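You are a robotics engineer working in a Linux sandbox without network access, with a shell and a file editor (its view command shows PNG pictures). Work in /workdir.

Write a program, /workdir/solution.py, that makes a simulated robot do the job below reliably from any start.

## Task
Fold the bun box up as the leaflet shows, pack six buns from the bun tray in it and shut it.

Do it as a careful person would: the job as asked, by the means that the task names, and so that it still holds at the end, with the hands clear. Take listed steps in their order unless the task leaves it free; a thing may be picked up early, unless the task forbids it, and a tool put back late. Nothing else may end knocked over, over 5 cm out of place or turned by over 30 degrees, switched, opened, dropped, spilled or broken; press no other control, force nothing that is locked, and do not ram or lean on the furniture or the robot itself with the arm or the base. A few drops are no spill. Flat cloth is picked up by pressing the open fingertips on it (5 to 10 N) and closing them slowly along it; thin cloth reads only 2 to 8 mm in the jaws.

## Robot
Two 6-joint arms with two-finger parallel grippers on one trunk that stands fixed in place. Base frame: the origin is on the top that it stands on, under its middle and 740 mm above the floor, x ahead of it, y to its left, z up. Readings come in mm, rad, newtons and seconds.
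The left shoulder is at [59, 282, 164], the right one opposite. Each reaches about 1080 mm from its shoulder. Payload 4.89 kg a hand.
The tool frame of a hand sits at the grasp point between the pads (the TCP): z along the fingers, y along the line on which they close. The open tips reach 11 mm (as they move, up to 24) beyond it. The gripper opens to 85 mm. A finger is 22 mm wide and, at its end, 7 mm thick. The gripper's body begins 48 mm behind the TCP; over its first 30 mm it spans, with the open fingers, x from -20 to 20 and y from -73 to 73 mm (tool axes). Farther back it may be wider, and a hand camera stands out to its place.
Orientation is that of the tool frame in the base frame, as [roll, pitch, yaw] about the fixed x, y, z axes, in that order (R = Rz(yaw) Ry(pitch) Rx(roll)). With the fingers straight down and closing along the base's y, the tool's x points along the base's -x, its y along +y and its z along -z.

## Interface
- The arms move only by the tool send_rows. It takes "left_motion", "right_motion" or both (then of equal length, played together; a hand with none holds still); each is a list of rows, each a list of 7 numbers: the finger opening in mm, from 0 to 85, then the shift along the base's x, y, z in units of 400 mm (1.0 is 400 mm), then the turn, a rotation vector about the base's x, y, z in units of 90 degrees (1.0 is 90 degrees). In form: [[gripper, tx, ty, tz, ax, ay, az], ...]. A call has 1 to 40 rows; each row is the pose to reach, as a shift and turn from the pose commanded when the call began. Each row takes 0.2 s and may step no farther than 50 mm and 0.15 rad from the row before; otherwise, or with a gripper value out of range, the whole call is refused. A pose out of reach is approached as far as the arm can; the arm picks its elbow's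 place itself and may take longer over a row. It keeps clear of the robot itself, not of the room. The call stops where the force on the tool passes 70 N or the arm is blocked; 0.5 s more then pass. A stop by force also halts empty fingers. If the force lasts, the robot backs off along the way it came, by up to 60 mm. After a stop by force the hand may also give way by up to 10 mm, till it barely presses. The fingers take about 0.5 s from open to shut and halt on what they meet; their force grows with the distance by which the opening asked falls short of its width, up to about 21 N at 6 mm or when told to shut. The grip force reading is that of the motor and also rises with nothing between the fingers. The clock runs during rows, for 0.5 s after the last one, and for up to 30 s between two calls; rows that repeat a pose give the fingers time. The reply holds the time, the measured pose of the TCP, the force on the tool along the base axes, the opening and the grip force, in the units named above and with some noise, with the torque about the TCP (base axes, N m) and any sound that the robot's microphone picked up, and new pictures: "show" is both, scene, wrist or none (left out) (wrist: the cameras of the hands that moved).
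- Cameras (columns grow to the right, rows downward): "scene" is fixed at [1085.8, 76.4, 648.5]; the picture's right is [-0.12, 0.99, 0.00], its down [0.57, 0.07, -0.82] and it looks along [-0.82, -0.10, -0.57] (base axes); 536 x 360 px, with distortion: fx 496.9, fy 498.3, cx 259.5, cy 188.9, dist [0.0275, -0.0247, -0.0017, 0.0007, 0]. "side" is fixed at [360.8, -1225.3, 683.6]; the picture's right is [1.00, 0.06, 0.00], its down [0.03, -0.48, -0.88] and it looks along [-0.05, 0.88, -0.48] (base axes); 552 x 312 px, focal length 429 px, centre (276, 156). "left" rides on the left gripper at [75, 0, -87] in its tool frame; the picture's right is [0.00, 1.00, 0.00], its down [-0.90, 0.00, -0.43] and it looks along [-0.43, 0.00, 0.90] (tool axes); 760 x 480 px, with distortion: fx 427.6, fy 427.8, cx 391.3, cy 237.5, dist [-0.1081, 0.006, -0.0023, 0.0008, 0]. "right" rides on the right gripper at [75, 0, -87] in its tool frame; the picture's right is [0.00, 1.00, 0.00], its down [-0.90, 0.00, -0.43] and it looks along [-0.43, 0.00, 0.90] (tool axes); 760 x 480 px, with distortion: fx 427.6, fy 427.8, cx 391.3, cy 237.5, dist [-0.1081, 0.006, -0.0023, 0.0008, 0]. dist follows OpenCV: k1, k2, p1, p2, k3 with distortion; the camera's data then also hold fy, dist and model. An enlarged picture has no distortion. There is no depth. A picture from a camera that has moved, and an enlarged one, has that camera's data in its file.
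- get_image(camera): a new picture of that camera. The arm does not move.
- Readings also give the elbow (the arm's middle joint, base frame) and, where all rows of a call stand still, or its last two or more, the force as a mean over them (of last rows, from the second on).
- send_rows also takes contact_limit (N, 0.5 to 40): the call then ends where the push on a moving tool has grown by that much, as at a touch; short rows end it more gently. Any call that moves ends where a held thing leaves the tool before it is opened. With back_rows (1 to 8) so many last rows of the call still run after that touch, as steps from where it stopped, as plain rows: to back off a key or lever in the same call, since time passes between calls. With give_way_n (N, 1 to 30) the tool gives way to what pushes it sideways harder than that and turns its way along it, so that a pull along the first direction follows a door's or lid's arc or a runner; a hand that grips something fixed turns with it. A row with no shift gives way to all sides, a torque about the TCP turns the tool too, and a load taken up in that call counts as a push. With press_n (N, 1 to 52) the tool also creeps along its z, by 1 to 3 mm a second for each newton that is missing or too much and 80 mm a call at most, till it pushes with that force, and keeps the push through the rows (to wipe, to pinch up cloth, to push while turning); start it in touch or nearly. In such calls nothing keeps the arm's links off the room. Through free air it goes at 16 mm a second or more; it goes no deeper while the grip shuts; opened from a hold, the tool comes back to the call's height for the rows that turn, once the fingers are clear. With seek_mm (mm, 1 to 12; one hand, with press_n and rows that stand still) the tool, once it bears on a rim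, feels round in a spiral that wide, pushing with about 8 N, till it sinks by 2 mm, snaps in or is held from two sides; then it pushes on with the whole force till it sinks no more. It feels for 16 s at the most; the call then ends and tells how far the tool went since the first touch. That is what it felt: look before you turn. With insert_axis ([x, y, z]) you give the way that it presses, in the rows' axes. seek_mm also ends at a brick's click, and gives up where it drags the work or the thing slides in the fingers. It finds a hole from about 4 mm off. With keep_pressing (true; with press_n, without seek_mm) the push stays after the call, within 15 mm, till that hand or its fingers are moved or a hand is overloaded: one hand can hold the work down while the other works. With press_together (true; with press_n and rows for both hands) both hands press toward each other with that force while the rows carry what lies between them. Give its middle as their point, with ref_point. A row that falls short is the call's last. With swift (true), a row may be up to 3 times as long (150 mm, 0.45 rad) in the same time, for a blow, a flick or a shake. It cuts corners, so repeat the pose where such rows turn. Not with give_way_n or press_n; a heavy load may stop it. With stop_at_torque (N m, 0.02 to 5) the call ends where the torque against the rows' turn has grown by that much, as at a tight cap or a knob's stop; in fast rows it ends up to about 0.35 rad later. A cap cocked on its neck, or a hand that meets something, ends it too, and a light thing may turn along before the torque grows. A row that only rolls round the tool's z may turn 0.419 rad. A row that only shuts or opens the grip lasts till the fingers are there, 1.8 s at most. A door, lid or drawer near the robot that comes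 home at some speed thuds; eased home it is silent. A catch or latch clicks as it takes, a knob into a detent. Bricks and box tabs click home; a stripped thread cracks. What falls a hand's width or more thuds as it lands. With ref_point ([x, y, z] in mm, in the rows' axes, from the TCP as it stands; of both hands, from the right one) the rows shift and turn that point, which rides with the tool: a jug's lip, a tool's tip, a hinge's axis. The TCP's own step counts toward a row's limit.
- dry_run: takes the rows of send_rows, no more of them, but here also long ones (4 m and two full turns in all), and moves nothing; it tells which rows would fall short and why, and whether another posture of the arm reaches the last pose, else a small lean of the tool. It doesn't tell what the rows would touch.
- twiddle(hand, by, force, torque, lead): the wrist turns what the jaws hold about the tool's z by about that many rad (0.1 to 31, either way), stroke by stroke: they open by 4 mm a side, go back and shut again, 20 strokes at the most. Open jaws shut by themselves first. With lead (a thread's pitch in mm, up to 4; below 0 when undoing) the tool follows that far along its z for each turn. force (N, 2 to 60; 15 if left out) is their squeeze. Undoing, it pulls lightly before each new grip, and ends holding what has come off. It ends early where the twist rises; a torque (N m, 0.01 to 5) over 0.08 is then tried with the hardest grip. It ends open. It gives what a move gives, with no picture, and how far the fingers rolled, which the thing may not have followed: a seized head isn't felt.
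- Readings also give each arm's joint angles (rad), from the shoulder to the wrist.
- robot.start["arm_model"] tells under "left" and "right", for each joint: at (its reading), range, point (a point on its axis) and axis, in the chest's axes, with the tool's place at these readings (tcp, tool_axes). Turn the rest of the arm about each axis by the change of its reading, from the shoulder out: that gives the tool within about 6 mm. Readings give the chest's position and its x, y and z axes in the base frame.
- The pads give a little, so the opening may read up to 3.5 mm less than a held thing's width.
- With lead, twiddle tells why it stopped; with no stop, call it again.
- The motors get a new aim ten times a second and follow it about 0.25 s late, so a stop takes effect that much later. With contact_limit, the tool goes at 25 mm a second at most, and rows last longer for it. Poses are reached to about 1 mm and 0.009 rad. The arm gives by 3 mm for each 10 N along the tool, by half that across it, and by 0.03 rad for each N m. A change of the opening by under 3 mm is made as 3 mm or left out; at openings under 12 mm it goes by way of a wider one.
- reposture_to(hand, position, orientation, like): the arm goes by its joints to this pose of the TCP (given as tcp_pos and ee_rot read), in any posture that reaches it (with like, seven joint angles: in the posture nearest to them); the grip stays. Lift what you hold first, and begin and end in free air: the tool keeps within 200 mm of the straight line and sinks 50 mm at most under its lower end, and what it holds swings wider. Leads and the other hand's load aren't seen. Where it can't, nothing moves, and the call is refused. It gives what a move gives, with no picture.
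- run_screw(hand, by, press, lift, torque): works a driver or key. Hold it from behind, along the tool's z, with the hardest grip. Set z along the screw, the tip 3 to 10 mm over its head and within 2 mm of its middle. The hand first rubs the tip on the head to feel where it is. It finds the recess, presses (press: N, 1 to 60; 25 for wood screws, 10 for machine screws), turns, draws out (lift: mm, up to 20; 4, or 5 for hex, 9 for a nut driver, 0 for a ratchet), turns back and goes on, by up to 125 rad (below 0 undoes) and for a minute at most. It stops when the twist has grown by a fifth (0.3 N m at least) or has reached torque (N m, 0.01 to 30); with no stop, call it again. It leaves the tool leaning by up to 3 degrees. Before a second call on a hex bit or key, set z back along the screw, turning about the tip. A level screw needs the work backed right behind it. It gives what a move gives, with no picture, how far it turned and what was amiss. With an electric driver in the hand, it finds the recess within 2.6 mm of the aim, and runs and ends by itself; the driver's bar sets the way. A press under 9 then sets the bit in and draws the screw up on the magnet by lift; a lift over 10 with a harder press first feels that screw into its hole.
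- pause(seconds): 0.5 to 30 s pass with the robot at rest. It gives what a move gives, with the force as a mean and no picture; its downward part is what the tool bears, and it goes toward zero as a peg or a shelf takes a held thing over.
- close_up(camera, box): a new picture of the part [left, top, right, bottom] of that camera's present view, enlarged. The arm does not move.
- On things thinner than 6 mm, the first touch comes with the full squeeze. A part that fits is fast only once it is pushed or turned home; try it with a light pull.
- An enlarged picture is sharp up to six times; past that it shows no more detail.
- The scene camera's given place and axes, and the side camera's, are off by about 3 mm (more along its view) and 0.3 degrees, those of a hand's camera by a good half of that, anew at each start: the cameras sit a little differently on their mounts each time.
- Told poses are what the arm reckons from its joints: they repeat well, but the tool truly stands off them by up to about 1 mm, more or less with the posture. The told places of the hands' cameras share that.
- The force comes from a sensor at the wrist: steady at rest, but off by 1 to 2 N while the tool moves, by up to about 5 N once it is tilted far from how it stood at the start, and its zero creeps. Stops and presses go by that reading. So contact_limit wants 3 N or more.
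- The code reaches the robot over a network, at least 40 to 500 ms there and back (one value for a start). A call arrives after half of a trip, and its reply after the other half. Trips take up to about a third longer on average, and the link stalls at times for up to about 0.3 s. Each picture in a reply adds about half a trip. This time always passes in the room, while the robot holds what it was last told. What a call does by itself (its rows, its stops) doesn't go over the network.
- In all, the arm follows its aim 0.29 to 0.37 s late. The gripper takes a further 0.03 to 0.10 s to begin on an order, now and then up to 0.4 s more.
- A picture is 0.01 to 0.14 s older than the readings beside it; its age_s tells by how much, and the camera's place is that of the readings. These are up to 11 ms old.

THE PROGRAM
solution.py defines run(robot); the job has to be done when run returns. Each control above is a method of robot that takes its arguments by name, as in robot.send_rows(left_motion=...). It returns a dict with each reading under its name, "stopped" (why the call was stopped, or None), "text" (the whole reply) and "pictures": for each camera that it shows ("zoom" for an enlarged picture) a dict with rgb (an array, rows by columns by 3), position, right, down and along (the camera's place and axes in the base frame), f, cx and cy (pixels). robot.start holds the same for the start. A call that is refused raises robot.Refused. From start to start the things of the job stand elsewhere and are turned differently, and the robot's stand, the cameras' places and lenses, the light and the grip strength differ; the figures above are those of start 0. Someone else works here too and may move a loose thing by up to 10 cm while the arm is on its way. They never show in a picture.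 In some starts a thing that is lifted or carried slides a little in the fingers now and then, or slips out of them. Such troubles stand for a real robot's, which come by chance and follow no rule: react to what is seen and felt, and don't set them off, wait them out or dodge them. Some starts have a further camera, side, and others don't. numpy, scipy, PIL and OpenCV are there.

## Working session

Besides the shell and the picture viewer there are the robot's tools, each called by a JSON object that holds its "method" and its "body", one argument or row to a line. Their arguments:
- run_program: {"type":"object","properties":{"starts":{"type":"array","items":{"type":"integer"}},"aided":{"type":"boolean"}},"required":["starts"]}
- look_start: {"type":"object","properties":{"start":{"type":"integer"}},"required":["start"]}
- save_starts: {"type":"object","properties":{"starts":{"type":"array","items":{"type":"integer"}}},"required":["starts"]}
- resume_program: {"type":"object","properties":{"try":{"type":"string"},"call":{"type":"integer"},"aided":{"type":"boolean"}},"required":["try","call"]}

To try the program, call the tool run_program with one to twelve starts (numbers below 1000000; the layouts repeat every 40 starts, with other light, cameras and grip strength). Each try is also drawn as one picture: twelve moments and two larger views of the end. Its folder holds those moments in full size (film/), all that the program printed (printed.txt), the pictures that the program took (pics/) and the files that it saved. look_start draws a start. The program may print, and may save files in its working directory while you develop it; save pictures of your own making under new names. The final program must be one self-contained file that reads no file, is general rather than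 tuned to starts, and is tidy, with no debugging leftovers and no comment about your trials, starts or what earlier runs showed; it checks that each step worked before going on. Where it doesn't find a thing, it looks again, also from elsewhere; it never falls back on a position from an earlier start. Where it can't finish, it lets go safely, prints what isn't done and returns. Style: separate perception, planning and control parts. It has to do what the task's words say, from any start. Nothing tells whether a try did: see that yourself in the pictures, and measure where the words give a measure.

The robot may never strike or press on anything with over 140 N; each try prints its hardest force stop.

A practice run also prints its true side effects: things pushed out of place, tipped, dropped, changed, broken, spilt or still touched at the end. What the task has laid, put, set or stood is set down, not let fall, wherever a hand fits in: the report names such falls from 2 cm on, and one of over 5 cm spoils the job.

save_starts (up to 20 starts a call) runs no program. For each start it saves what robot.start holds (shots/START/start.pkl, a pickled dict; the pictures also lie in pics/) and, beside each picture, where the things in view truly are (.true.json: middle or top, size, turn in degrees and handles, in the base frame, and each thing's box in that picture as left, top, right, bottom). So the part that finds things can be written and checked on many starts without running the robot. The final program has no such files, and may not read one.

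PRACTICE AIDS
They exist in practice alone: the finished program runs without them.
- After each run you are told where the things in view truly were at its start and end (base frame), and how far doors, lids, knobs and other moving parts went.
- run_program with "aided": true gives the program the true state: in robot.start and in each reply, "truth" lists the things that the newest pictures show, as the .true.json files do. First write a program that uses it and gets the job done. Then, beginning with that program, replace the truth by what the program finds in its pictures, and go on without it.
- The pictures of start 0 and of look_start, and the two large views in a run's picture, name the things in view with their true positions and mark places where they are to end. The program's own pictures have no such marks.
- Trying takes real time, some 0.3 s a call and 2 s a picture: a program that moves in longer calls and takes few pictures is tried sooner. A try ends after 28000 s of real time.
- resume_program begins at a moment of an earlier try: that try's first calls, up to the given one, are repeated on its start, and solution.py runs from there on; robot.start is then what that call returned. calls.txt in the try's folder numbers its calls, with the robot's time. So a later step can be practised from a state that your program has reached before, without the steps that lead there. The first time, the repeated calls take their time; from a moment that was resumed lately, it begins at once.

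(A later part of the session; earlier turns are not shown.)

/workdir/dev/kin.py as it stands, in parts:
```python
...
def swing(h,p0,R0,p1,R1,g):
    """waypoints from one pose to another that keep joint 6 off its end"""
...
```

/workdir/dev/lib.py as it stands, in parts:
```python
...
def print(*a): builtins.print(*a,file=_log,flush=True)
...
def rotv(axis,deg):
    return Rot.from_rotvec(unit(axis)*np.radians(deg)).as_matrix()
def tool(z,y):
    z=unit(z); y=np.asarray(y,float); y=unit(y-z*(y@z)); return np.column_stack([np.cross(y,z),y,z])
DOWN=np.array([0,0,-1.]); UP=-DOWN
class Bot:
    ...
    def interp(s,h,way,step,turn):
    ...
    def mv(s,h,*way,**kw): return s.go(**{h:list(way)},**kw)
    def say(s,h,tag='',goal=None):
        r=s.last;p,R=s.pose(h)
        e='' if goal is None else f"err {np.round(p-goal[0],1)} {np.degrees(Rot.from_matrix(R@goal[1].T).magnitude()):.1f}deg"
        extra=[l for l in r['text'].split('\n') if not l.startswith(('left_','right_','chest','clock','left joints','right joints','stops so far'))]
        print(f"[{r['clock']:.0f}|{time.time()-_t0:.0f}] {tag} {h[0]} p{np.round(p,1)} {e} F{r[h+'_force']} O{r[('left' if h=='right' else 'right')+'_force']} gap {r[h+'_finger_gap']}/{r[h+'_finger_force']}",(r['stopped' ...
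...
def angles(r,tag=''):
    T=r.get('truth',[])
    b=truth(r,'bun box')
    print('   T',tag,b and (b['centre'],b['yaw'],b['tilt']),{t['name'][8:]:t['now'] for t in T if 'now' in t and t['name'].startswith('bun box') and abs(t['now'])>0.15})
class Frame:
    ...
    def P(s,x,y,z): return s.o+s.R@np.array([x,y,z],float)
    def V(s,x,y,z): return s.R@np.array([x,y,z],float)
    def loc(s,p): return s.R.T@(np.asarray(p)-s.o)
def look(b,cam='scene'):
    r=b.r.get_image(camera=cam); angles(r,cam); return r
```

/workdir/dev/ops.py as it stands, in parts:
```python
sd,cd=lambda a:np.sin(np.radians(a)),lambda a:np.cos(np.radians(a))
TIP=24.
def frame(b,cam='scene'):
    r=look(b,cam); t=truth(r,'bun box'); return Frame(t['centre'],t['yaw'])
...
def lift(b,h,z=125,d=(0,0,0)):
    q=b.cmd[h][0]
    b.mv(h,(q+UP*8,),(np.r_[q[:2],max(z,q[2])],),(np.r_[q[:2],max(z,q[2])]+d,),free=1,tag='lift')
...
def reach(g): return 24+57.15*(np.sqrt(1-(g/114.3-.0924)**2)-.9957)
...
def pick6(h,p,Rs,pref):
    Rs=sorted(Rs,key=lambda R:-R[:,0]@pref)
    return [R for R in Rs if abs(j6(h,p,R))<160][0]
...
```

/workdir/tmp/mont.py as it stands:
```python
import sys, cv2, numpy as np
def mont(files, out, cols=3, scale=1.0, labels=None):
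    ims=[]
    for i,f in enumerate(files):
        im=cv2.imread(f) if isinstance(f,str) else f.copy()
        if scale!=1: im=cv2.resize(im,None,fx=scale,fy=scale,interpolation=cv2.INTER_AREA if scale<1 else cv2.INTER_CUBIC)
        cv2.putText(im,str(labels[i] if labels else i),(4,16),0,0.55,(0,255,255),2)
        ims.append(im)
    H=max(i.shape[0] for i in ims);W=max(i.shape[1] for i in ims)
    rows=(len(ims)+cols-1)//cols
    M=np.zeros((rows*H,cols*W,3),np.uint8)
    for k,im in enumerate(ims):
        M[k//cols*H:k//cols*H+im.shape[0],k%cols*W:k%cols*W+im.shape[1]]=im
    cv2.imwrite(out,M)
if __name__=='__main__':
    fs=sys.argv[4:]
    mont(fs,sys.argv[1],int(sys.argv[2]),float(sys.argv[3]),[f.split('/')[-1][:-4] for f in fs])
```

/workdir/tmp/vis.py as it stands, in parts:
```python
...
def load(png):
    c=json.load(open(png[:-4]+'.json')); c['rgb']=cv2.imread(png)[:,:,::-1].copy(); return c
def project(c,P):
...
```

View /workdir/tmp/m.png

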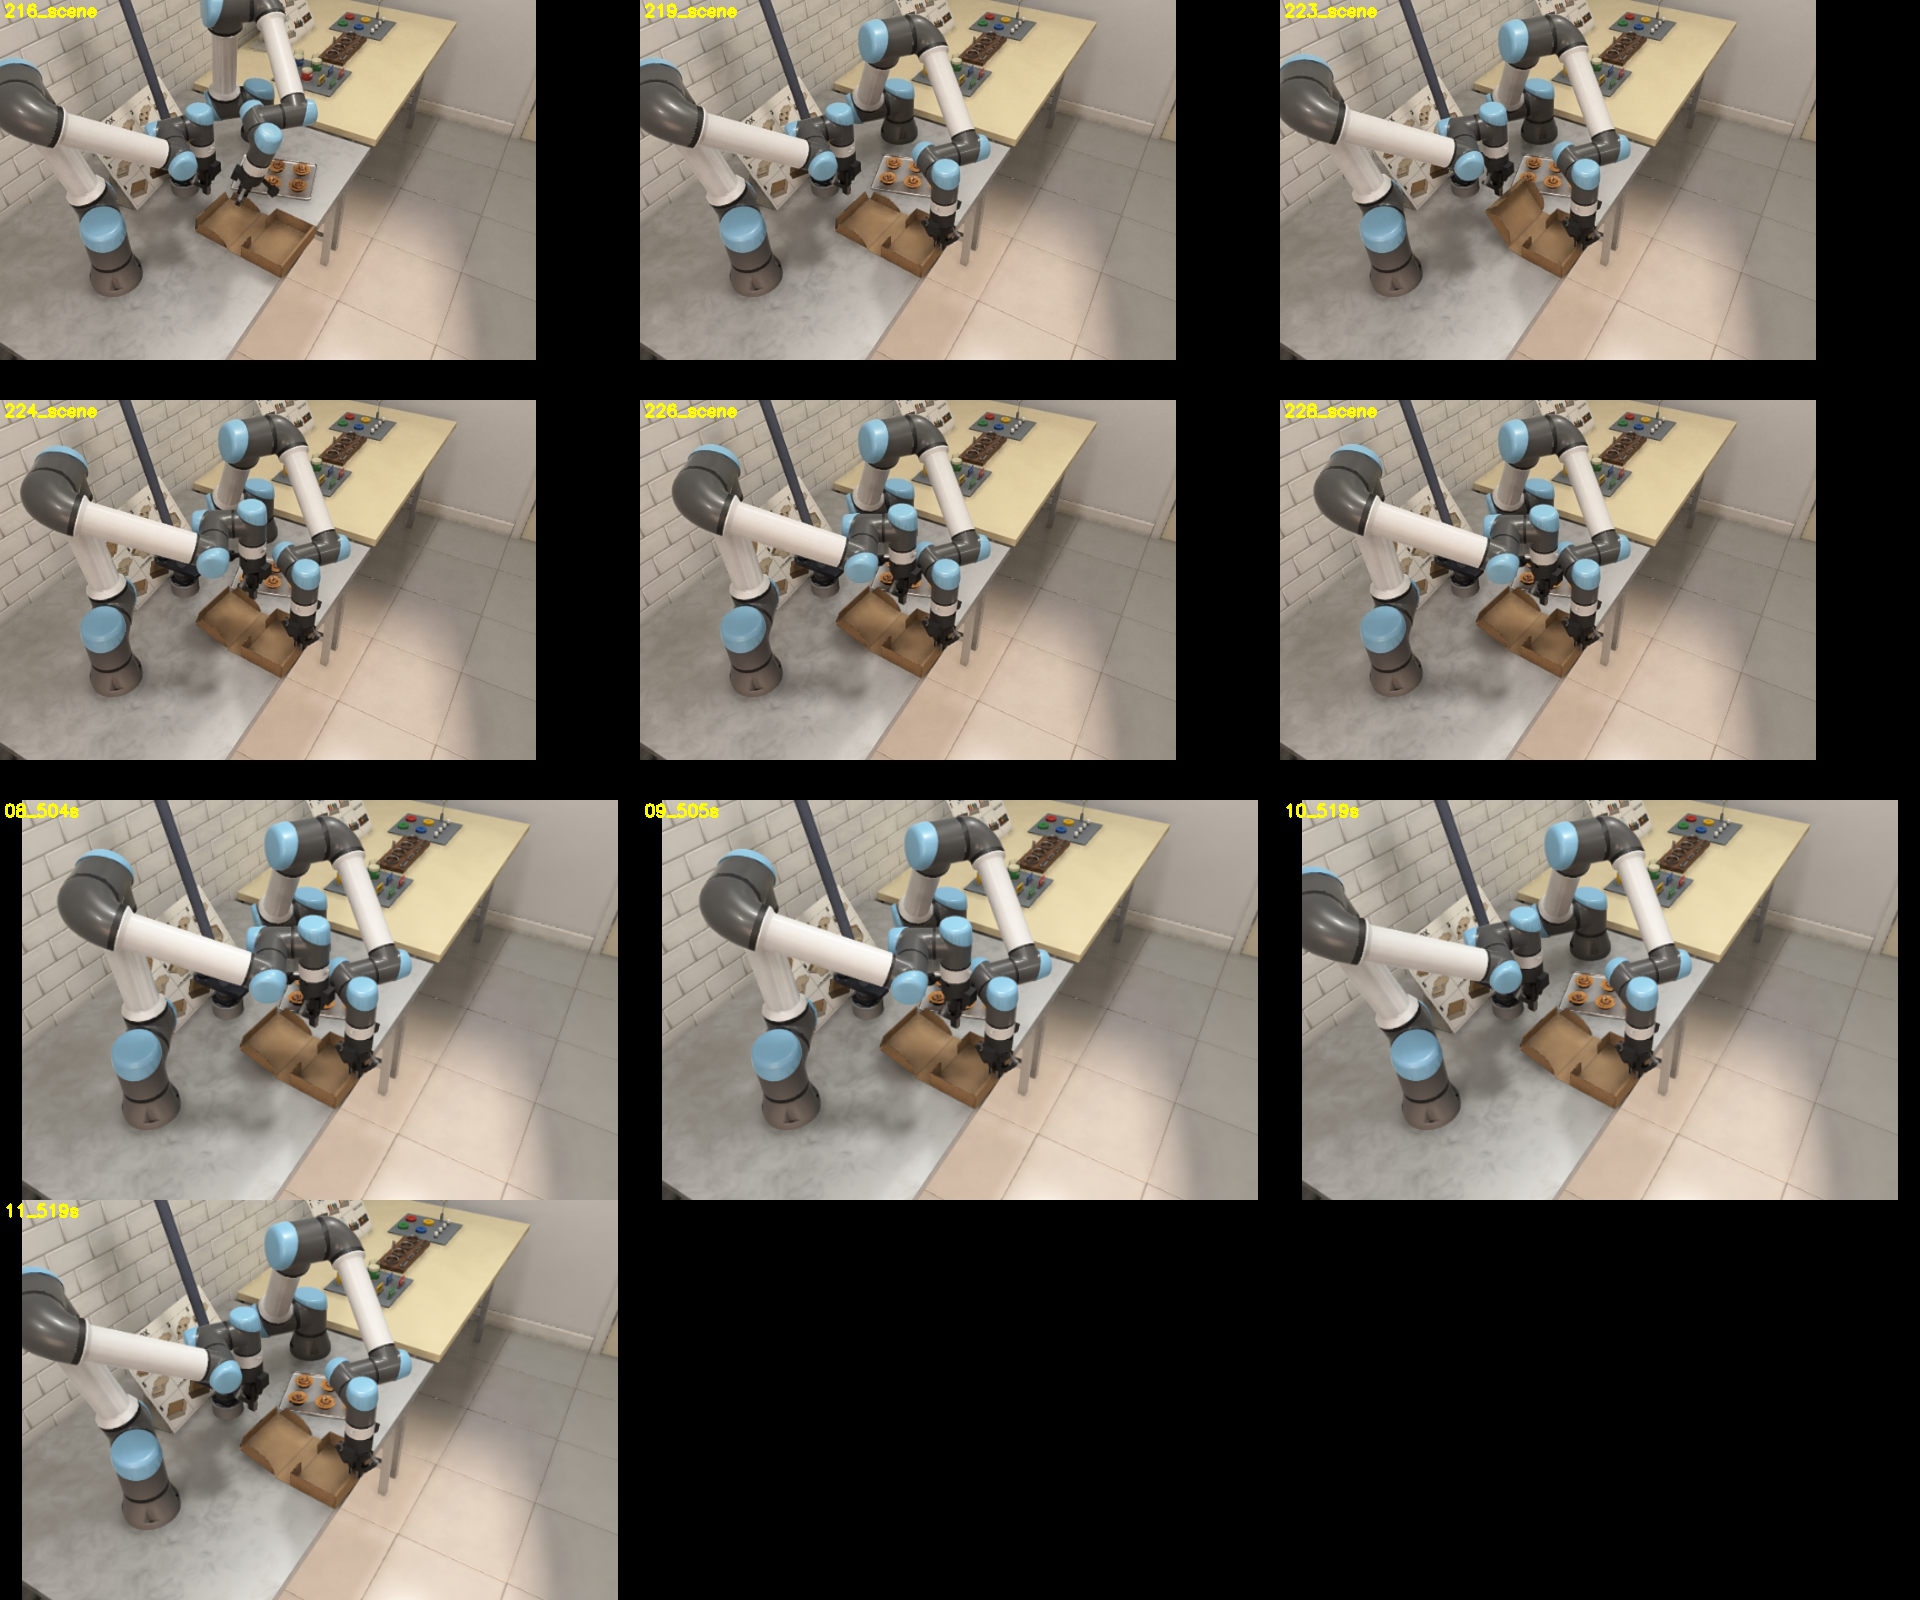

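```bash
cd /workdir
cat > dev/e15.py <<'EOF'
def both(b,tag=''):
    T={}
    for cam in('scene','side'):
        r=b.r.get_image(camera=cam)
        for t in r.get('truth',[]): T[t['name']]=t
    x=T.get('bun box')
    print('   T',tag,x and (x['centre'],x['yaw'],x['tilt']),{k[8:]:t['now'] for k,t in T.items() if 'now' in t and ('lid' in k or 'back' in k)})
def run(robot):
    b=Bot(robot)
    F=frame(b); h='right'
    R=b.cmd[h][1]; o=R[:,2]*TIP-F.y*11; c=b.cmd[h][0]+o; c[2]=0.3
    H=F.P(F.loc(c)[0],74,1.3); rad=(c-H)@F.y; print('rad',rad)
    def pt(a,r):
        t=np.interp(a,[0,10,45],[0,0,20]); Rt=rotv(F.x,-t)@R
        o=Rt[:,2]*TIP-(rotv(F.x,-t)@F.y)*11
        return (H+r*(F.y*cd(a)+UP*sd(a))+1.3*(F.y*sd(a)-UP*cd(a))-o,Rt)
    b.mv(h,pt(0,rad-2),(None,),*[pt(a,rad-2-a/30) for a in np.r_[1,2,np.linspace(4,30,8)]],(None,),step=15,tag='b30');both(b)
    for a0,a1 in((34,60),(64,90),(92,100),(102,106)):
        b.mv(h,*[pt(a,rad-2-a/30) for a in np.linspace(a0,a1,int((a1-a0)/4)+2)],(None,),step=15,tag=f'b{a1}');both(b)
    b.r.pause(seconds=10);both(b);b.say(h)
    b.mv(h,*[pt(a,rad-5) for a in np.linspace(102,50,14)],pt(50,rad+15),step=20,tag='rel');both(b)
    lift(b,h,z=260)
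    p,R=b.cmd['left']
    b.mv('left',(p+[-50,-10,0],),step=15);both(b)
EOF
./mk dev/lib.py dev/kin.py dev/ops.py dev/e15.py; sed -n 172,180p runs/029_start6/calls.txt
```

```text
172 484.3 s get_image
173 487.9 s send_rows
174 489.2 s send_rows
175 489.2 s get_image
176 491.0 s send_rows
177 492.4 s send_rows
178 494.2 s send_rows
179 498.4 s send_rows
180 501.7 s send_rows
```

{"method": "resume_program", "body": {
  "try": "029_start6",
  "call": 178,
  "aided": true
}}

```text
start 6: the program ran to its end; ended at 525 s after 26 calls; force stops 0; side effects: bun box front is still touched; bun box inner is still touched; picture: runs/030_start6/film.png
truly, at the start (base frame, mm): bun box middle [335.0, -95.0, 2.0], turned 91.0 degrees; bun middle [320.0, 281.0, 18.0], turned -164.0 degrees; bun box inside top [334.0, -95.0, 3.0], turned 91.0 degrees; bun middle [261.0, 168.0, 18.0], turned 129.0 degrees; bun middle [148.0, 226.0, 18.0], turned -72.0 degrees; bun middle [234.0, 254.0, 18.0], turned 62.0 degrees; bun middle [347.0, 195.0, 18.0], turned -97.0 degrees; bun middle [176.0, 140.0, 18.0], turned -5.0 degrees; bun box right front ear middle [433.0, 32.0, 2.0], turned to -0.0 degrees (shut 90.0, open 0.0); bun box wall top middle [464.0, -92.0, 2.0], turned to -0.0 degrees (shut 90.0, open 0.0); bun box inner wall middle [492.0, -92.0, 2.0], turned to -0.0 degrees (shut 90.0, open 0.0); bun box front wall middle [435.0, -93.0, 2.0], turned to -0.0 degrees (shut 90.0, open 0.0); bun box right side middle [333.0, 29.0, 2.0], turned to 0.0 degrees (shut 90.0, open 0.0); bun box left front ear middle [438.0, -217.0, 2.0], turned to -0.0 degrees (shut 90.0, open 0.0); bun box right back ear middle [233.0, 27.0, 2.0], turned to 0.0 degrees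 (shut 90.0, open 0.0); bun box back wall middle [236.0, -97.0, 2.0], turned to -0.0 degrees (shut 90.0, open 0.0)
truly, at the end (base frame, mm): bun box middle [369.0, -87.0, 2.0], turned 86.0 degrees; bun middle [320.0, 281.0, 18.0], turned -164.0 degrees; bun box inside top [368.0, -87.0, 3.0], turned 86.0 degrees; bun middle [261.0, 168.0, 18.0], turned 129.0 degrees; bun middle [148.0, 226.0, 18.0], turned -72.0 degrees; bun middle [234.0, 254.0, 18.0], turned 62.0 degrees; bun middle [347.0, 195.0, 18.0], turned -97.0 degrees; bun middle [176.0, 140.0, 18.0], turned -5.0 degrees; bun box wall top middle [440.0, -92.0, 53.0], turned to 84.2 degrees (shut 90.0, open 0.0); bun box inner wall middle [437.0, -92.0, 29.0], turned to 95.4 degrees (shut 90.0, open 0.0); bun box front wall middle [444.0, -92.0, 28.0], turned to 89.5 degrees (shut 90.0, open 0.0); bun box right front ear middle [445.0, -22.0, 27.0], turned to 89.6 degrees (shut 90.0, open 0.0); bun box left front ear middle [435.0, -161.0, 27.0], turned to 89.6 degrees (shut 90.0, open 0.0); bun box lid flap middle [186.0, -73.0, 155.0], turned to 88.6 degrees (shut 90.0, open 0.0); bun box right side middle [377.0, 12.0, 27.0], turned to 90.2 degrees (shut 90.0, open 0.0); bun box left side middle [362.0, -185.0, 27.0], turned to 90.1 degrees (shut 90.0, open 0.0)
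truly, parts that move: bun box right front ear turns from 90 (shut) to 0 (open) degrees: -0 at the start, -0 to 89.6 on the way, 89.6 at the end; bun box wall top turns from 90 (shut) to 0 (open) degrees: -0 at the start, -0 to 84.6 on the way, 84.2 at the end; bun box inner wall turns from 90 (shut) to 0 (open) degrees: -0 at the start, -0 to 95.4 on the way, 95.4 at the end; bun box front wall turns from 90 (shut) to 0 (open) degrees: -0 at the start, -0 to 90 on the way, 89.5 at the end; bun box right side turns from 90 (shut) to 0 (open) degrees: 0 at the start, 0 to 90.2 on the way, 90.2 at the end; bun box left front ear turns from 90 (shut) to 0 (open) degrees: -0 at the start, -0 to 89.6 on the way, 89.6 at the end; bun box right back ear turns from 90 (shut) to 0 (open) degrees: 0 at the start, 0 to 86.9 on the way, 86.8 at the end; bun box back wall turns from 90 (shut) to 0 (open) degrees: -0 at the start, -0 to 84.7 on the way, 39 at the end
```

```bash
cd /workdir; cut -c1-250 $(./last)/log.txt; tail -3 $(./last)/calls.txt
```

```text
   T scene ([419.0, -79.0, 2.0], 86.0, 0) {'wall top': 84.6, 'lid flap': 94.0, 'front wall': 89.6, 'left lid wing': 92.9, 'right side': 90.2, 'right lid wing': 92.4, 'left side': 90.6}
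rad 189.83023777982504
[498|27] b30 r p[166.5 -71.8 114.6] err [-0.4  0.2 -0.3] 0.1deg F[-2.7, 0.5, -1.0] O[2.4, 0.2, 0.9] gap 0.0/23.9  
   T  ([420.0, -79.0, 2.0], 86.0, 0) {'lid flap': 89.0, 'lid': 14.0, 'left lid wing': 92.9, 'right lid wing': 92.4}
[500|36] b60 r p[231.6 -76.  181.9] err [-0.5  0.6  1.5] 0.3deg F[-3.0, -0.2, 2.1] O[2.4, 0.1, 0.6] gap 0.0/24.1  
   T  ([420.0, -79.0, 2.0], 86.0, 0) {'lid flap': 88.7, 'lid': 15.1, 'left lid wing': 92.9, 'right lid wing': 92.4}
[503|44] b90 r p[325.2 -82.8 206.8] err [0.6 0.2 1.9] 0.4deg F[-0.1, 1.0, 3.0] O[1.8, 0.6, 0.7] gap 0.0/23.8  
   T  ([420.0, -78.0, 2.0], 86.0, 0) {'lid flap': 88.7, 'lid': 24.0, 'left lid wing': 92.9, 'right lid wing': 92.4, 'back wall': 71.8}
[505|50] b100 r p[357.2 -85.  203.7] err [0.6 0.3 1.7] 0.4deg F[0.0, 0.5, 2.1] O[0.6, 0.4, 0.8] gap 0.0/24.7  
   T  ([419.0, -78.0, 2.0], 86.0, 0) {'lid flap': 88.7, 'lid': 27.1, 'left lid wing': 92.9, 'right lid wing': 92.4, 'back wall': 79.6}
[507|56] b106 r p[375.8 -86.9 199.3] err [ 0.4 -0.3  1.7] 0.3deg F[0.2, 1.9, 2.8] O[-0.5, 0.0, 0.7] gap 0.0/23.8  
   T  ([419.0, -79.0, 2.0], 86.0, 0) {'lid flap': 88.7, 'lid': 28.5, 'left lid wing': 92.9, 'right lid wing': 92.4, 'back wall': 84.7}
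   T  ([419.0, -79.0, 2.0], 86.0, 0) {'lid flap': 88.7, 'lid': 28.5, 'left lid wing': 92.9, 'right lid wing': 92.4}
[507|80]  r p[375.8 -86.9 199.3]  F[0.2, 1.9, 2.8] O[-0.5, 0.0, 0.7] gap 0.0/23.8  
[521|89] rel r p[193.6 -73.3 176.1] err [-0.   0.6 -0.1] 0.2deg F[0.5, 0.4, -1.1] O[-0.3, 0.0, 1.2] gap 0.0/27.5  
   T  ([419.0, -79.0, 2.0], 86.0, 0) {'lid flap': 88.7, 'lid': 12.8, 'left lid wing': 92.9, 'right lid wing': 92.4}
[523|95] lift r p[193.3 -73.6 259.8] err [-0.3  0.3 -0.2] 0.2deg F[0.6, 0.4, -0.3] O[-0.2, 0.2, 1.1] gap 0.0/27.6  
[524|98]  l p[440.2 -84.1  52.3] err [-0.6 -0.4 -0.2] 0.1deg F[0.3, 0.5, 0.7] O[0.6, 0.5, -0.4] gap 10.1/2.7  
   T  ([369.0, -87.0, 2.0], 86.0, 0) {'lid flap': 88.6, 'right back ear': 86.8, 'left back ear': 86.3, 'back wall': 39.0, 'lid': 12.4}
202 524.5 s send_rows
203 524.5 s get_image
204 524.6 s get_image
```

```bash
cd /workdir
python3 - <<'EOF'
import json,glob,collections
S=collections.Counter()
for f in glob.glob('shots/*/pics/*.true.json'):
    for t in json.load(open(f))['things']:
        if t['name'] in('bun','bun tray','bun box'): S[(t['name'],str(t.get('size')))]+=1
print(S)
t=json.load(open('shots/0/pics/000_scene.true.json'))
print([x for x in t['things'] if x['name']=='bun'][:1], [k for k in t if k!='things'])
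EOF
cat > dev/e16.py <<'EOF'
def run(robot):
    b=Bot(robot); h='left'
    F=frame(b); r=look(b,'scene')
    buns=sorted([np.array(t['centre']) for t in r['truth'] if t['name']=='bun'],key=lambda p:p[1]); print(buns)
    b.mv(h,(None,None,40));lift(b,h,z=150)
    b.mv('right',(np.array([250,-330,260.]),))
    spots=[(x,y) for y in(28,-28) for x in(-62,0,62)]
    for i,(p,(x,y)) in enumerate(zip(buns,spots)):
        d=F.V(1,1,0) if x*y<=0 else F.V(1,-1,0)
        R=pick6(h,p,[tool(DOWN,d),tool(DOWN,-d)],np.array([-1.,0,0]))
        q=np.r_[p[:2],12+reach(52)]
        b.mv(h,*swing(h,*b.cmd[h],q+UP*100,R,70),tag='above',show='wrist' if i<2 else None)
        b.mv(h,(q,),step=25,tag='down')
        f0=np.array(b.r.pause(seconds=1)[h+'_force'])
        for g in([55,52,49] if i==0 else [54,51] if i==1 else [53,50] if i==2 else [51,48] if i==3 else [50]):
            b.mv(h,(None,None,g),(None,),(None,),tag=f'g{g}')
        b.mv(h,(q+UP*80,),step=20,tag='up',show='wrist' if i<2 else None)
        r=b.r.pause(seconds=1); print('weight',np.array(r[h+'_force'])-f0)
        t=F.P(x,y,12+reach(52)-1)
        b.mv(h,(np.r_[t[:2],q[2]+80],),(t+UP*10,),step=30,tag='over');b.mv(h,(t,),step=5,tag='set')
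        b.mv(h,(None,None,57),(None,),tag='open')
        b.mv(h,(t+UP*100,),show='scene');print([(np.round(F.loc(t['centre'])),{k:v for k,v in t.items() if k not in('name','centre','box')}) for t in b.last['truth'] if t['name']=='bun' and np.abs(F.loc(t['centre'])[:2]).max()<100])
    look(b,'left')
EOF
./mk dev/lib.py dev/kin.py dev/ops.py dev/e16.py
```

```text
Counter({('bun', '[52.0, 52.0, 28.0]'): 956, ('bun box', '[198.0, 148.0, 3.0]'): 160, ('bun tray', '[200.0, 290.0, 12.0]'): 116})
[{'name': 'bun', 'centre': [361.0, 187.0, 18.0], 'size': [52.0, 52.0, 28.0], 'yaw': -74.0, 'tilt': 0, 'foot_top_z': [4.0, 33.0], 'box': [345, 239, 380, 264]}] ['time_s']
```

{"method": "resume_program", "body": {
  "try": "030_start6",
  "call": 204,
  "aided": true
}}

```text
start 6: the program crashed; ended at 570 s after 29 calls; force stops 0; side effects: bun box leaflet is still touched; picture: runs/031_start6/film.png
truly, at the start (base frame, mm): bun box middle [335.0, -95.0, 2.0], turned 91.0 degrees; bun middle [320.0, 281.0, 18.0], turned -164.0 degrees; bun box inside top [334.0, -95.0, 3.0], turned 91.0 degrees; bun middle [261.0, 168.0, 18.0], turned 129.0 degrees; bun middle [148.0, 226.0, 18.0], turned -72.0 degrees; bun middle [234.0, 254.0, 18.0], turned 62.0 degrees; bun middle [347.0, 195.0, 18.0], turned -97.0 degrees; bun middle [176.0, 140.0, 18.0], turned -5.0 degrees; bun box right front ear middle [433.0, 32.0, 2.0], turned to -0.0 degrees (shut 90.0, open 0.0); bun box wall top middle [464.0, -92.0, 2.0], turned to -0.0 degrees (shut 90.0, open 0.0); bun box inner wall middle [492.0, -92.0, 2.0], turned to -0.0 degrees (shut 90.0, open 0.0); bun box front wall middle [435.0, -93.0, 2.0], turned to -0.0 degrees (shut 90.0, open 0.0); bun box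 right side middle [333.0, 29.0, 2.0], turned to 0.0 degrees (shut 90.0, open 0.0); bun box left front ear middle [438.0, -217.0, 2.0], turned to -0.0 degrees (shut 90.0, open 0.0); bun box right back ear middle [233.0, 27.0, 2.0], turned to 0.0 degrees (shut 90.0, open 0.0); bun box back wall middle [236.0, -97.0, 2.0], turned to -0.0 degrees (shut 90.0, open 0.0)
truly, at the end (base frame, mm): bun box middle [378.0, -130.0, 2.0], turned 98.0 degrees; bun middle [337.0, -147.0, 17.0], turned -4.0 degrees; bun box inside top [377.0, -130.0, 3.0], turned 98.0 degrees; bun middle [341.0, -85.0, 17.0], turned 129.0 degrees; bun middle [148.0, 226.0, 18.0], turned -72.0 degrees; bun middle [234.0, 254.0, 18.0], turned 62.0 degrees; bun middle [347.0, 195.0, 18.0], turned -97.0 degrees; bun middle [320.0, 281.0, 18.0], turned -164.0 degrees; bun box right back ear middle [297.0, -71.0, 27.0], turned to 86.6 degrees (shut 90.0, open 0.0); bun box right side middle [364.0, -32.0, 27.0], turned to 90.2 degrees (shut 90.0, open 0.0); bun box right lid wing middle [223.0, -58.0, 102.0], turned to 92.6 degrees (shut 90.0, open 0.0); bun box wall top middle [449.0, -120.0, 53.0], turned to 84.1 degrees (shut 90.0, open 0.0); bun box back wall middle [285.0, -144.0, 18.0], turned to 39.1 degrees (shut 90.0, open 0.0); bun box lid middle [223.0, -153.0, 88.0], turned to 12.4 degrees (shut 90.0, open 0.0); bun box inner wall middle [445.0, -120.0, 28.0], turned to 95.0 degrees (shut 90.0, open 0.0); bun box front wall middle [452.0, -119.0, 27.0], turned to 89.5 degrees (shut 90.0, open 0.0)
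truly, parts that move: bun box right front ear turns from 90 (shut) to 0 (open) degrees: -0 at the start, -0 to 89.6 on the way, 89.6 at the end; bun box wall top turns from 90 (shut) to 0 (open) degrees: -0 at the start, -0 to 84.6 on the way, 84.1 at the end; bun box inner wall turns from 90 (shut) to 0 (open) degrees: -0 at the start, -0 to 95.9 on the way, 95 at the end; bun box front wall turns from 90 (shut) to 0 (open) degrees: -0 at the start, -0 to 90 on the way, 89.5 at the end; bun box right side turns from 90 (shut) to 0 (open) degrees: 0 at the start, 0 to 90.2 on the way, 90.2 at the end; bun box left front ear turns from 90 (shut) to 0 (open) degrees: -0 at the start, -0 to -0 on the way, -0 at the end; bun box right back ear turns from 90 (shut) to 0 (open) degrees: 0 at the start, 0 to 86.9 on the way, 86.6 at the end; bun box back wall turns from 90 (shut) to 0 (open) degrees: -0 at the start, -0 to 39.1 on the way, 39.1 at the end
Traceback (most recent call last):
  File "solution.py", line 248, in run
    b.mv(h,*swing(h,*b.cmd[h],q+UP*100,R,70),tag='above',show='wrist' if i<2 else None)
    ~~~~^^^^^^^^^^^^^^^^^^^^^^^^^^^^^^^^^^^^^^^^^^^^^^^^^^^^^^^^^^^^^^^^^^^^^^^^^^^^^^^
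  File "solution.py", line 62, in mv
    def mv(s,h,*way,**kw): return s.go(**{h:list(way)},**kw)
                                  ~~~~^^^^^^^^^^^^^^^^^^^^^^
  File "solution.py", line 52, in go
    s.last=r=s.r.send_rows(**{h+'_motion':s.rows(h,v[i:i+m]) for h,v in paths.items()},**k)
             ~~~~~~~~~~~~~^^^^^^^^^^^^^^^^^^^^^^^^^^^^^^^^^^^^^^^^^^^^^^^^^^^^^^^^^^^^^^^^^
Refused: show must be both, scene, wrist or none
```

```bash
cd /workdir; cut -c1-330 $(./last)/log.txt; tail -3 $(./last)/calls.txt; ls $(./last)/pics/*.png
```

```text
   T scene ([369.0, -87.0, 2.0], 86.0, 0) {'wall top': 84.2, 'inner wall': 95.4, 'front wall': 89.5, 'right front ear': 89.6, 'lid flap': 88.6, 'right side': 90.2, 'left side': 90.1, 'right back ear': 86.8}
   T scene ([369.0, -87.0, 2.0], 86.0, 0) {'wall top': 84.2, 'inner wall': 95.4, 'front wall': 89.5, 'right front ear': 89.6, 'lid flap': 88.6, 'right side': 90.2, 'left side': 90.1, 'right back ear': 86.8}
[array([176., 140.,  18.]), array([261., 168.,  18.]), array([347., 195.,  18.]), array([148., 226.,  18.]), array([234., 254.,  18.]), array([320., 281.,  18.])]
[526|91]  l p[440.6 -84.   52.3] err [ 0.   0.  -0.1] 0.0deg F[0.3, 0.4, 1.0] O[0.4, 0.8, -0.3] gap 39.5/0.0  
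[528|94] lift l p[440.6 -83.9 150.2] err [0.  0.1 0.2] 0.1deg F[-0.3, 0.2, 0.7] O[0.7, 0.4, -0.3] gap 39.5/0.1  
[529|97]  r p[ 250.2 -329.6  259.9] err [ 0.2  0.4 -0.1] 0.3deg F[0.5, 0.7, -0.5] O[0.0, 0.6, 0.8] gap 0.0/27.0  the right upper arm leant on something, up to 43 N | hardest press of base, trunk or arm so far: 36 N
[534|108] above l p[176.1 139.9 132.4] err [ 0.1 -0.1  0. ] 0.3deg F[0.0, 0.0, 0.8] O[0.2, 0.7, -0.6] gap 70.9/0.0  hardest press of base, trunk or arm so far: 36 N
[536|111] down l p[176.  140.2  32.8] err [0.  0.2 0.4] 0.2deg F[-0.3, 0.2, 0.5] O[0.4, 0.6, -0.6] gap 70.9/0.0  hardest press of base, trunk or arm so far: 36 N
[539|115] g55 l p[176.  140.5  32.6] err [0.  0.5 0.2] 0.2deg F[-0.4, 0.2, 0.9] O[0.1, 1.0, -0.3] gap 54.7/0.1  hardest press of base, trunk or arm so far: 36 N
[540|118] g52 l p[176.  140.5  32.6] err [0.  0.5 0.2] 0.2deg F[-0.2, 0.0, 0.8] O[0.3, 1.0, -0.6] gap 51.7/0.1  hardest press of base, trunk or arm so far: 36 N
[541|122] g49 l p[176.  140.5  32.8] err [0.  0.5 0.4] 0.2deg F[-0.2, 0.0, 1.5] O[0.3, 1.0, -0.5] gap 49.2/0.2  hardest press of base, trunk or arm so far: 36 N
[543|126] up l p[175.6 140.6 112.4] err [-0.4  0.6  0. ] 0.2deg F[-0.3, 0.3, 0.4] O[0.1, 0.8, -0.5] gap 49.2/0.5  hardest press of base, trunk or arm so far: 36 N
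weight [ 0.3  0.2 -0.8]
[548|137] over l p[ 336.8 -147.2   41. ] err [ 0.1 -0.3 -0.4] 0.2deg F[0.1, 0.1, 1.0] O[0.1, 0.9, -0.5] gap 48.8/0.4  hardest press of base, trunk or arm so far: 36 N
[549|141] set l p[ 336.8 -147.2   31.5] err [ 0.1 -0.3  0.1] 0.2deg F[0.1, 0.2, 2.2] O[0.2, 0.8, -0.4] gap 49.2/0.6 stopped in row 2 (left hand): the held thing left the tool; the commanded pose is now the  hardest press of base, trunk or arm so far: 36 N
[551|144] open l p[ 336.8 -147.2   31.4] err [ 0.   0.  -0.1] 0.0deg F[-0.3, 0.7, 1.2] O[0.2, 0.8, -0.4] gap 57.2/0.2  hardest press of base, trunk or arm so far: 36 N
[552|147]  l p[ 336.4 -146.8  131.4] err [-0.3  0.1  0. ] 0.1deg F[0.1, 0.4, 0.6] O[0.3, 0.7, -0.3] gap 57.2/0.1  hardest press of base, trunk or arm so far: 36 N
[(array([-62.,  28.,  17.]), {'size': [52.0, 52.0, 28.0], 'yaw': -4.0, 'tilt': 0, 'foot_top_z': [3.0, 32.0]})]
[554|153] above l p[260.6 167.7 131.7] err [-0.4 -0.3 -0.7] 0.4deg F[0.0, -0.1, 0.7] O[0.3, 1.1, -0.4] gap 69.9/0.0  hardest press of base, trunk or arm so far: 36 N
[556|156] down l p[261.2 168.1  32.9] err [0.2 0.1 0.5] 0.2deg F[0.1, 0.7, 0.9] O[0.3, 0.8, -0.5] gap 69.9/0.0  hardest press of base, trunk or arm so far: 36 N
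[559|162] g54 l p[261.2 168.1  33. ] err [0.2 0.1 0.6] 0.2deg F[0.2, 0.5, 1.4] O[0.4, 0.8, -0.3] gap 54.0/0.1  hardest press of base, trunk or arm so far: 36 N
[560|166] g51 l p[261.2 168.1  33.1] err [0.2 0.1 0.7] 0.2deg F[0.8, 0.5, 1.3] O[0.3, 0.9, -0.6] gap 51.1/0.4  hardest press of base, trunk or arm so far: 36 N
[562|171] up l p[260.7 168.3 112.5] err [-0.3  0.3  0.1] 0.2deg F[0.0, 0.1, 0.2] O[0.2, 0.9, -0.4] gap 51.1/0.2  hardest press of base, trunk or arm so far: 36 N
weight [ 0.2 -0.2 -1.2]
[566|181] over l p[340.7 -84.8  41.6] err [-0.4  0.2  0.2] 0.2deg F[-0.1, 0.2, 0.5] O[0.2, 0.8, -0.3] gap 51.1/0.3  hardest press of base, trunk or arm so far: 36 N
[568|184] set l p[340.5 -85.1  31.5] err [-0.6 -0.1  0.1] 0.2deg F[-0.2, 0.5, 1.4] O[0.2, 0.9, -0.4] gap 51.1/0.9  hardest press of base, trunk or arm so far: 36 N
[569|187] open l p[340.5 -85.1  31.5] err [-0.6 -0.1  0.1] 0.2deg F[0.1, 0.1, 1.3] O[0.3, 1.0, -0.5] gap 57.2/0.2  hardest press of base, trunk or arm so far: 36 N
[570|190]  l p[340.9 -84.9 131.3] err [-0.2  0.1 -0.1] 0.2deg F[0.0, 0.4, 0.3] O[0.3, 0.8, -0.5] gap 57.2/0.0  hardest press of base, trunk or arm so far: 36 N
[(array([-62.,  28.,  17.]), {'size': [52.0, 52.0, 28.0], 'yaw': -4.0, 'tilt': 0, 'foot_top_z': [3.0, 32.0]}), (array([ 0., 28., 17.]), {'size': [52.0, 52.0, 28.0], 'yaw': 129.0, 'tilt': 0, 'foot_top_z': [3.0, 32.0]})]
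230 567.6 s send_rows
231 568.9 s send_rows
232 570.2 s send_rows
runs/031_start6/pics/253_side.png
runs/031_start6/pics/254_scene.png
runs/031_start6/pics/255_scene.png
runs/031_start6/pics/259_left.png
runs/031_start6/pics/265_left.png
runs/031_start6/pics/270_scene.png
runs/031_start6/pics/271_left.png
runs/031_start6/pics/276_left.png
runs/031_start6/pics/281_scene.png
```

```bash
cd /workdir && P=runs/031_start6/pics; python3 tmp/mont.py tmp/m.png 3 0.8 $P/255_scene.png $P/259_left.png $P/265_left.png $P/270_scene.png $P/271_left.png $P/276_left.png $P/281_scene.png $P/253_side.png; ls $P
```

```text
253_side.json
253_side.png
254_scene.json
254_scene.png
255_scene.json
255_scene.png
259_left.json
259_left.png
265_left.json
265_left.png
270_scene.json
270_scene.png
271_left.json
271_left.png
276_left.json
276_left.png
281_scene.json
281_scene.png
```

View /workdir/tmp/m.png

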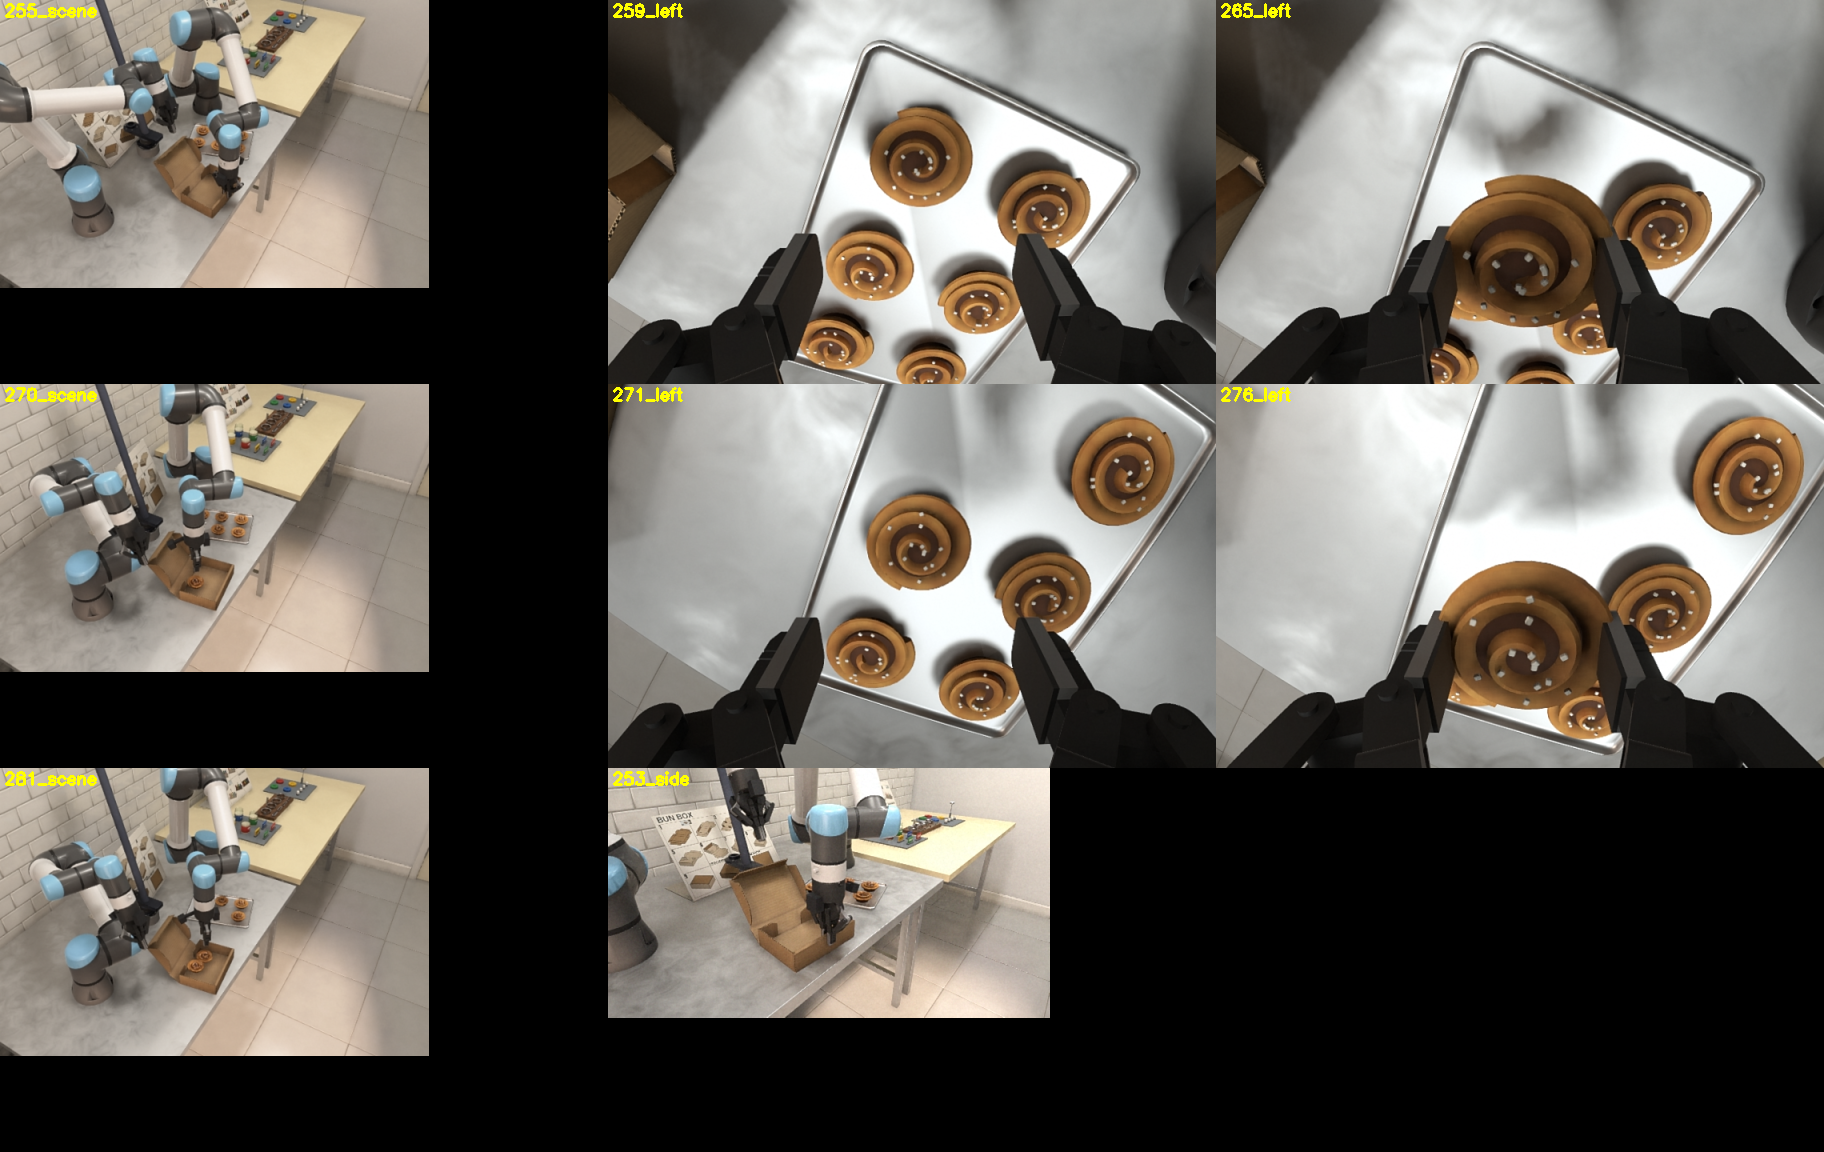

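View /workdir/runs/031_start6/film.png

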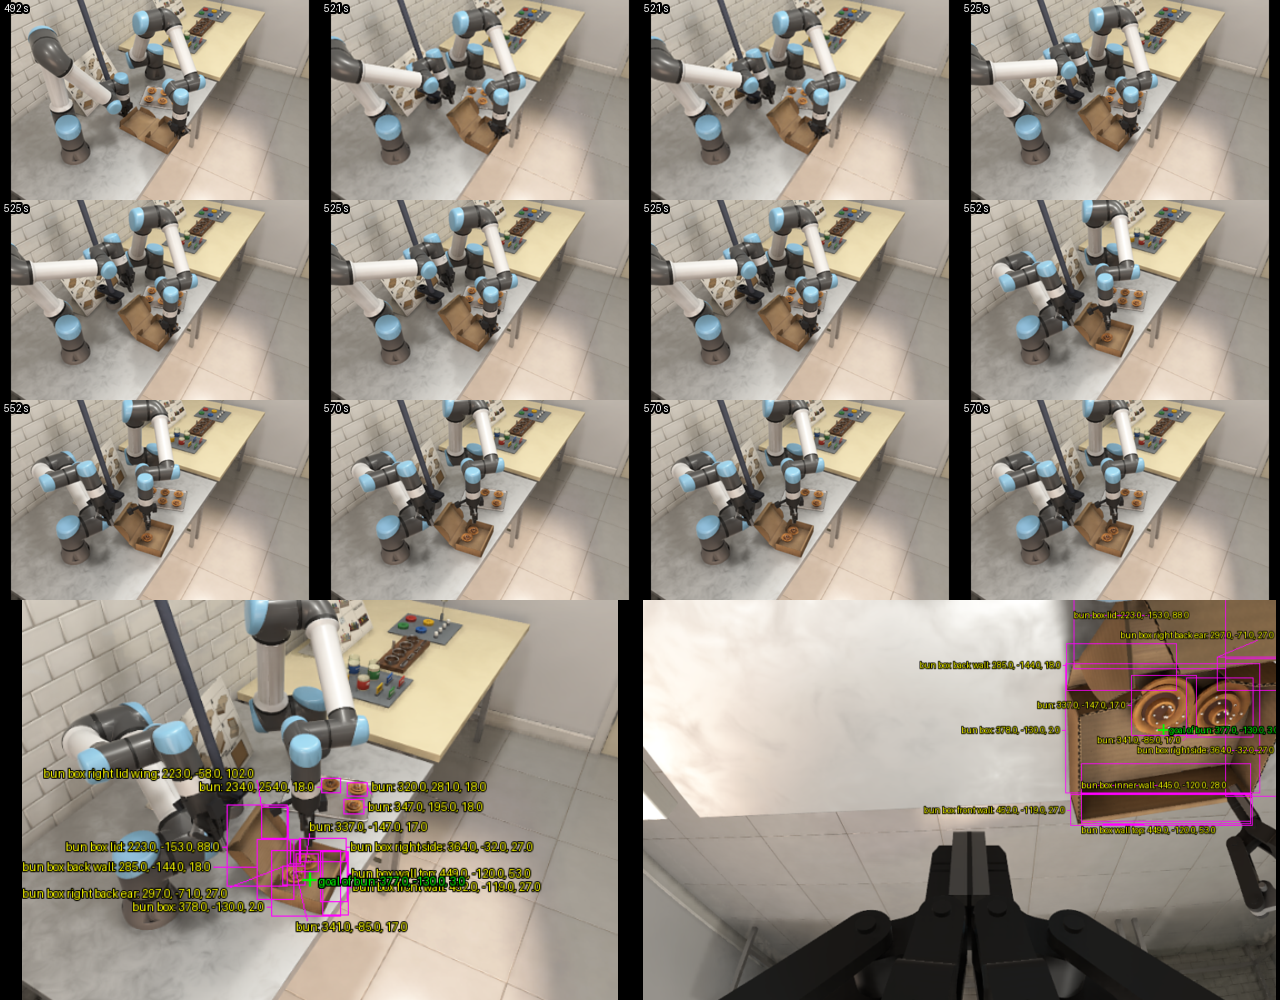

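```bash
cd /workdir && cat > tmp/chk.py <<'EOF'
import sys;sys.path.insert(0,'tmp');import vis,cv2,numpy as np
sd,cd=lambda a:np.sin(np.radians(a)),lambda a:np.cos(np.radians(a))
ims=[]
for f in('259_left','265_left'):
    c=vis.load(f'runs/031_start6/pics/{f}.png');im=c['rgb'][:,:,::-1].copy()
    for (o,yaw),col in((((369,-87),86),(0,255,0)),(((378,-130),98),(0,0,255))):
        R=np.array([[cd(yaw),-sd(yaw),0],[sd(yaw),cd(yaw),0],[0,0,1]])
        def L(r,h,x=95): return [x,74+51*cd(39)+r*cd(51)-h*sd(51),51*sd(39)+r*sd(51)+h*cd(51)]
        P=np.array([L(6,0),L(55,44),L(116,44),L(133,0),L(139,0,90),L(139,42,80)])@R.T+[*o,0]
        uv=vis.project(c,P)
        if np.isfinite(uv).all(): cv2.polylines(im,[np.int32(uv)],False,col,1)
    ims.append(im[:,:300])
cv2.imwrite('tmp/m.png',np.hstack(ims))
EOF
python3 tmp/chk.py
```

```text
(no output)
```

View /workdir/tmp/m.png

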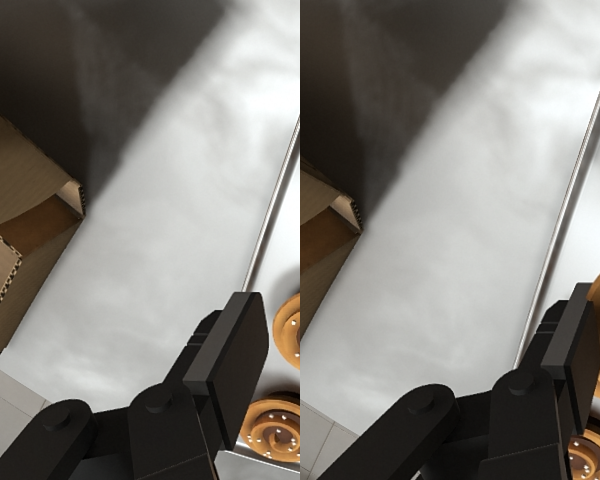

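```bash
cd /workdir
cat > dev/e16.py <<'EOF'
def run(robot):
    b=Bot(robot); h='left'
    F=frame(b); r=look(b,'scene')
    buns=sorted([np.array(t['centre']) for t in r['truth'] if t['name']=='bun'],key=lambda p:p[1]); print(buns)
    b.mv(h,(None,None,40));lift(b,h,z=150)
    b.mv('right',(np.array([420,-350,260.]),))
    spots=[(x,y) for y in(30,-28) for x in(-62,0,62)]
    for i,(p,(x,y)) in enumerate(zip(buns,spots)):
        d=F.V(1,1,0) if x*y<=0 else F.V(1,-1,0)
        R=pick6(h,p,[tool(DOWN,d),tool(DOWN,-d)],np.array([-1.,0,0]))
        q=np.r_[p[:2],12+reach(52)]
        via=F.P(130,-40,130)
        b.mv(h,(via,),*swing(h,via,b.cmd[h][1],q+UP*100,R,70),tag='above')
        b.mv(h,(q,),step=25,tag='down')
        f0=np.array(b.r.pause(seconds=1)[h+'_force'])
        for g in([49,46] if i==0 else [47,44] if i==1 else [48]):
            b.mv(h,(None,None,g),(None,),(None,),tag=f'g{g}')
        b.mv(h,(q+UP*90,),step=20,tag='up')
        r=b.r.pause(seconds=1); print('weight',np.array(r[h+'_force'])-f0)
        t=F.P(x,y,12+reach(52)-1)
        b.mv(h,(via,),(np.r_[t[:2],q[2]+80],),(t+UP*10,),step=30,tag='over');b.mv(h,(t,),step=5,tag='set')
        b.mv(h,(None,None,57),(None,),tag='open')
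        b.mv(h,(t+UP*100,),show='scene');print([(np.round(F.loc(t['centre'])),t['tilt']) for t in b.last['truth'] if t['name']=='bun' and np.abs(F.loc(t['centre'])[:2]).max()<100]);angles(b.last)
    look(b,'left')
EOF
./mk dev/lib.py dev/kin.py dev/ops.py dev/e16.py
```

```text
(no output)
```

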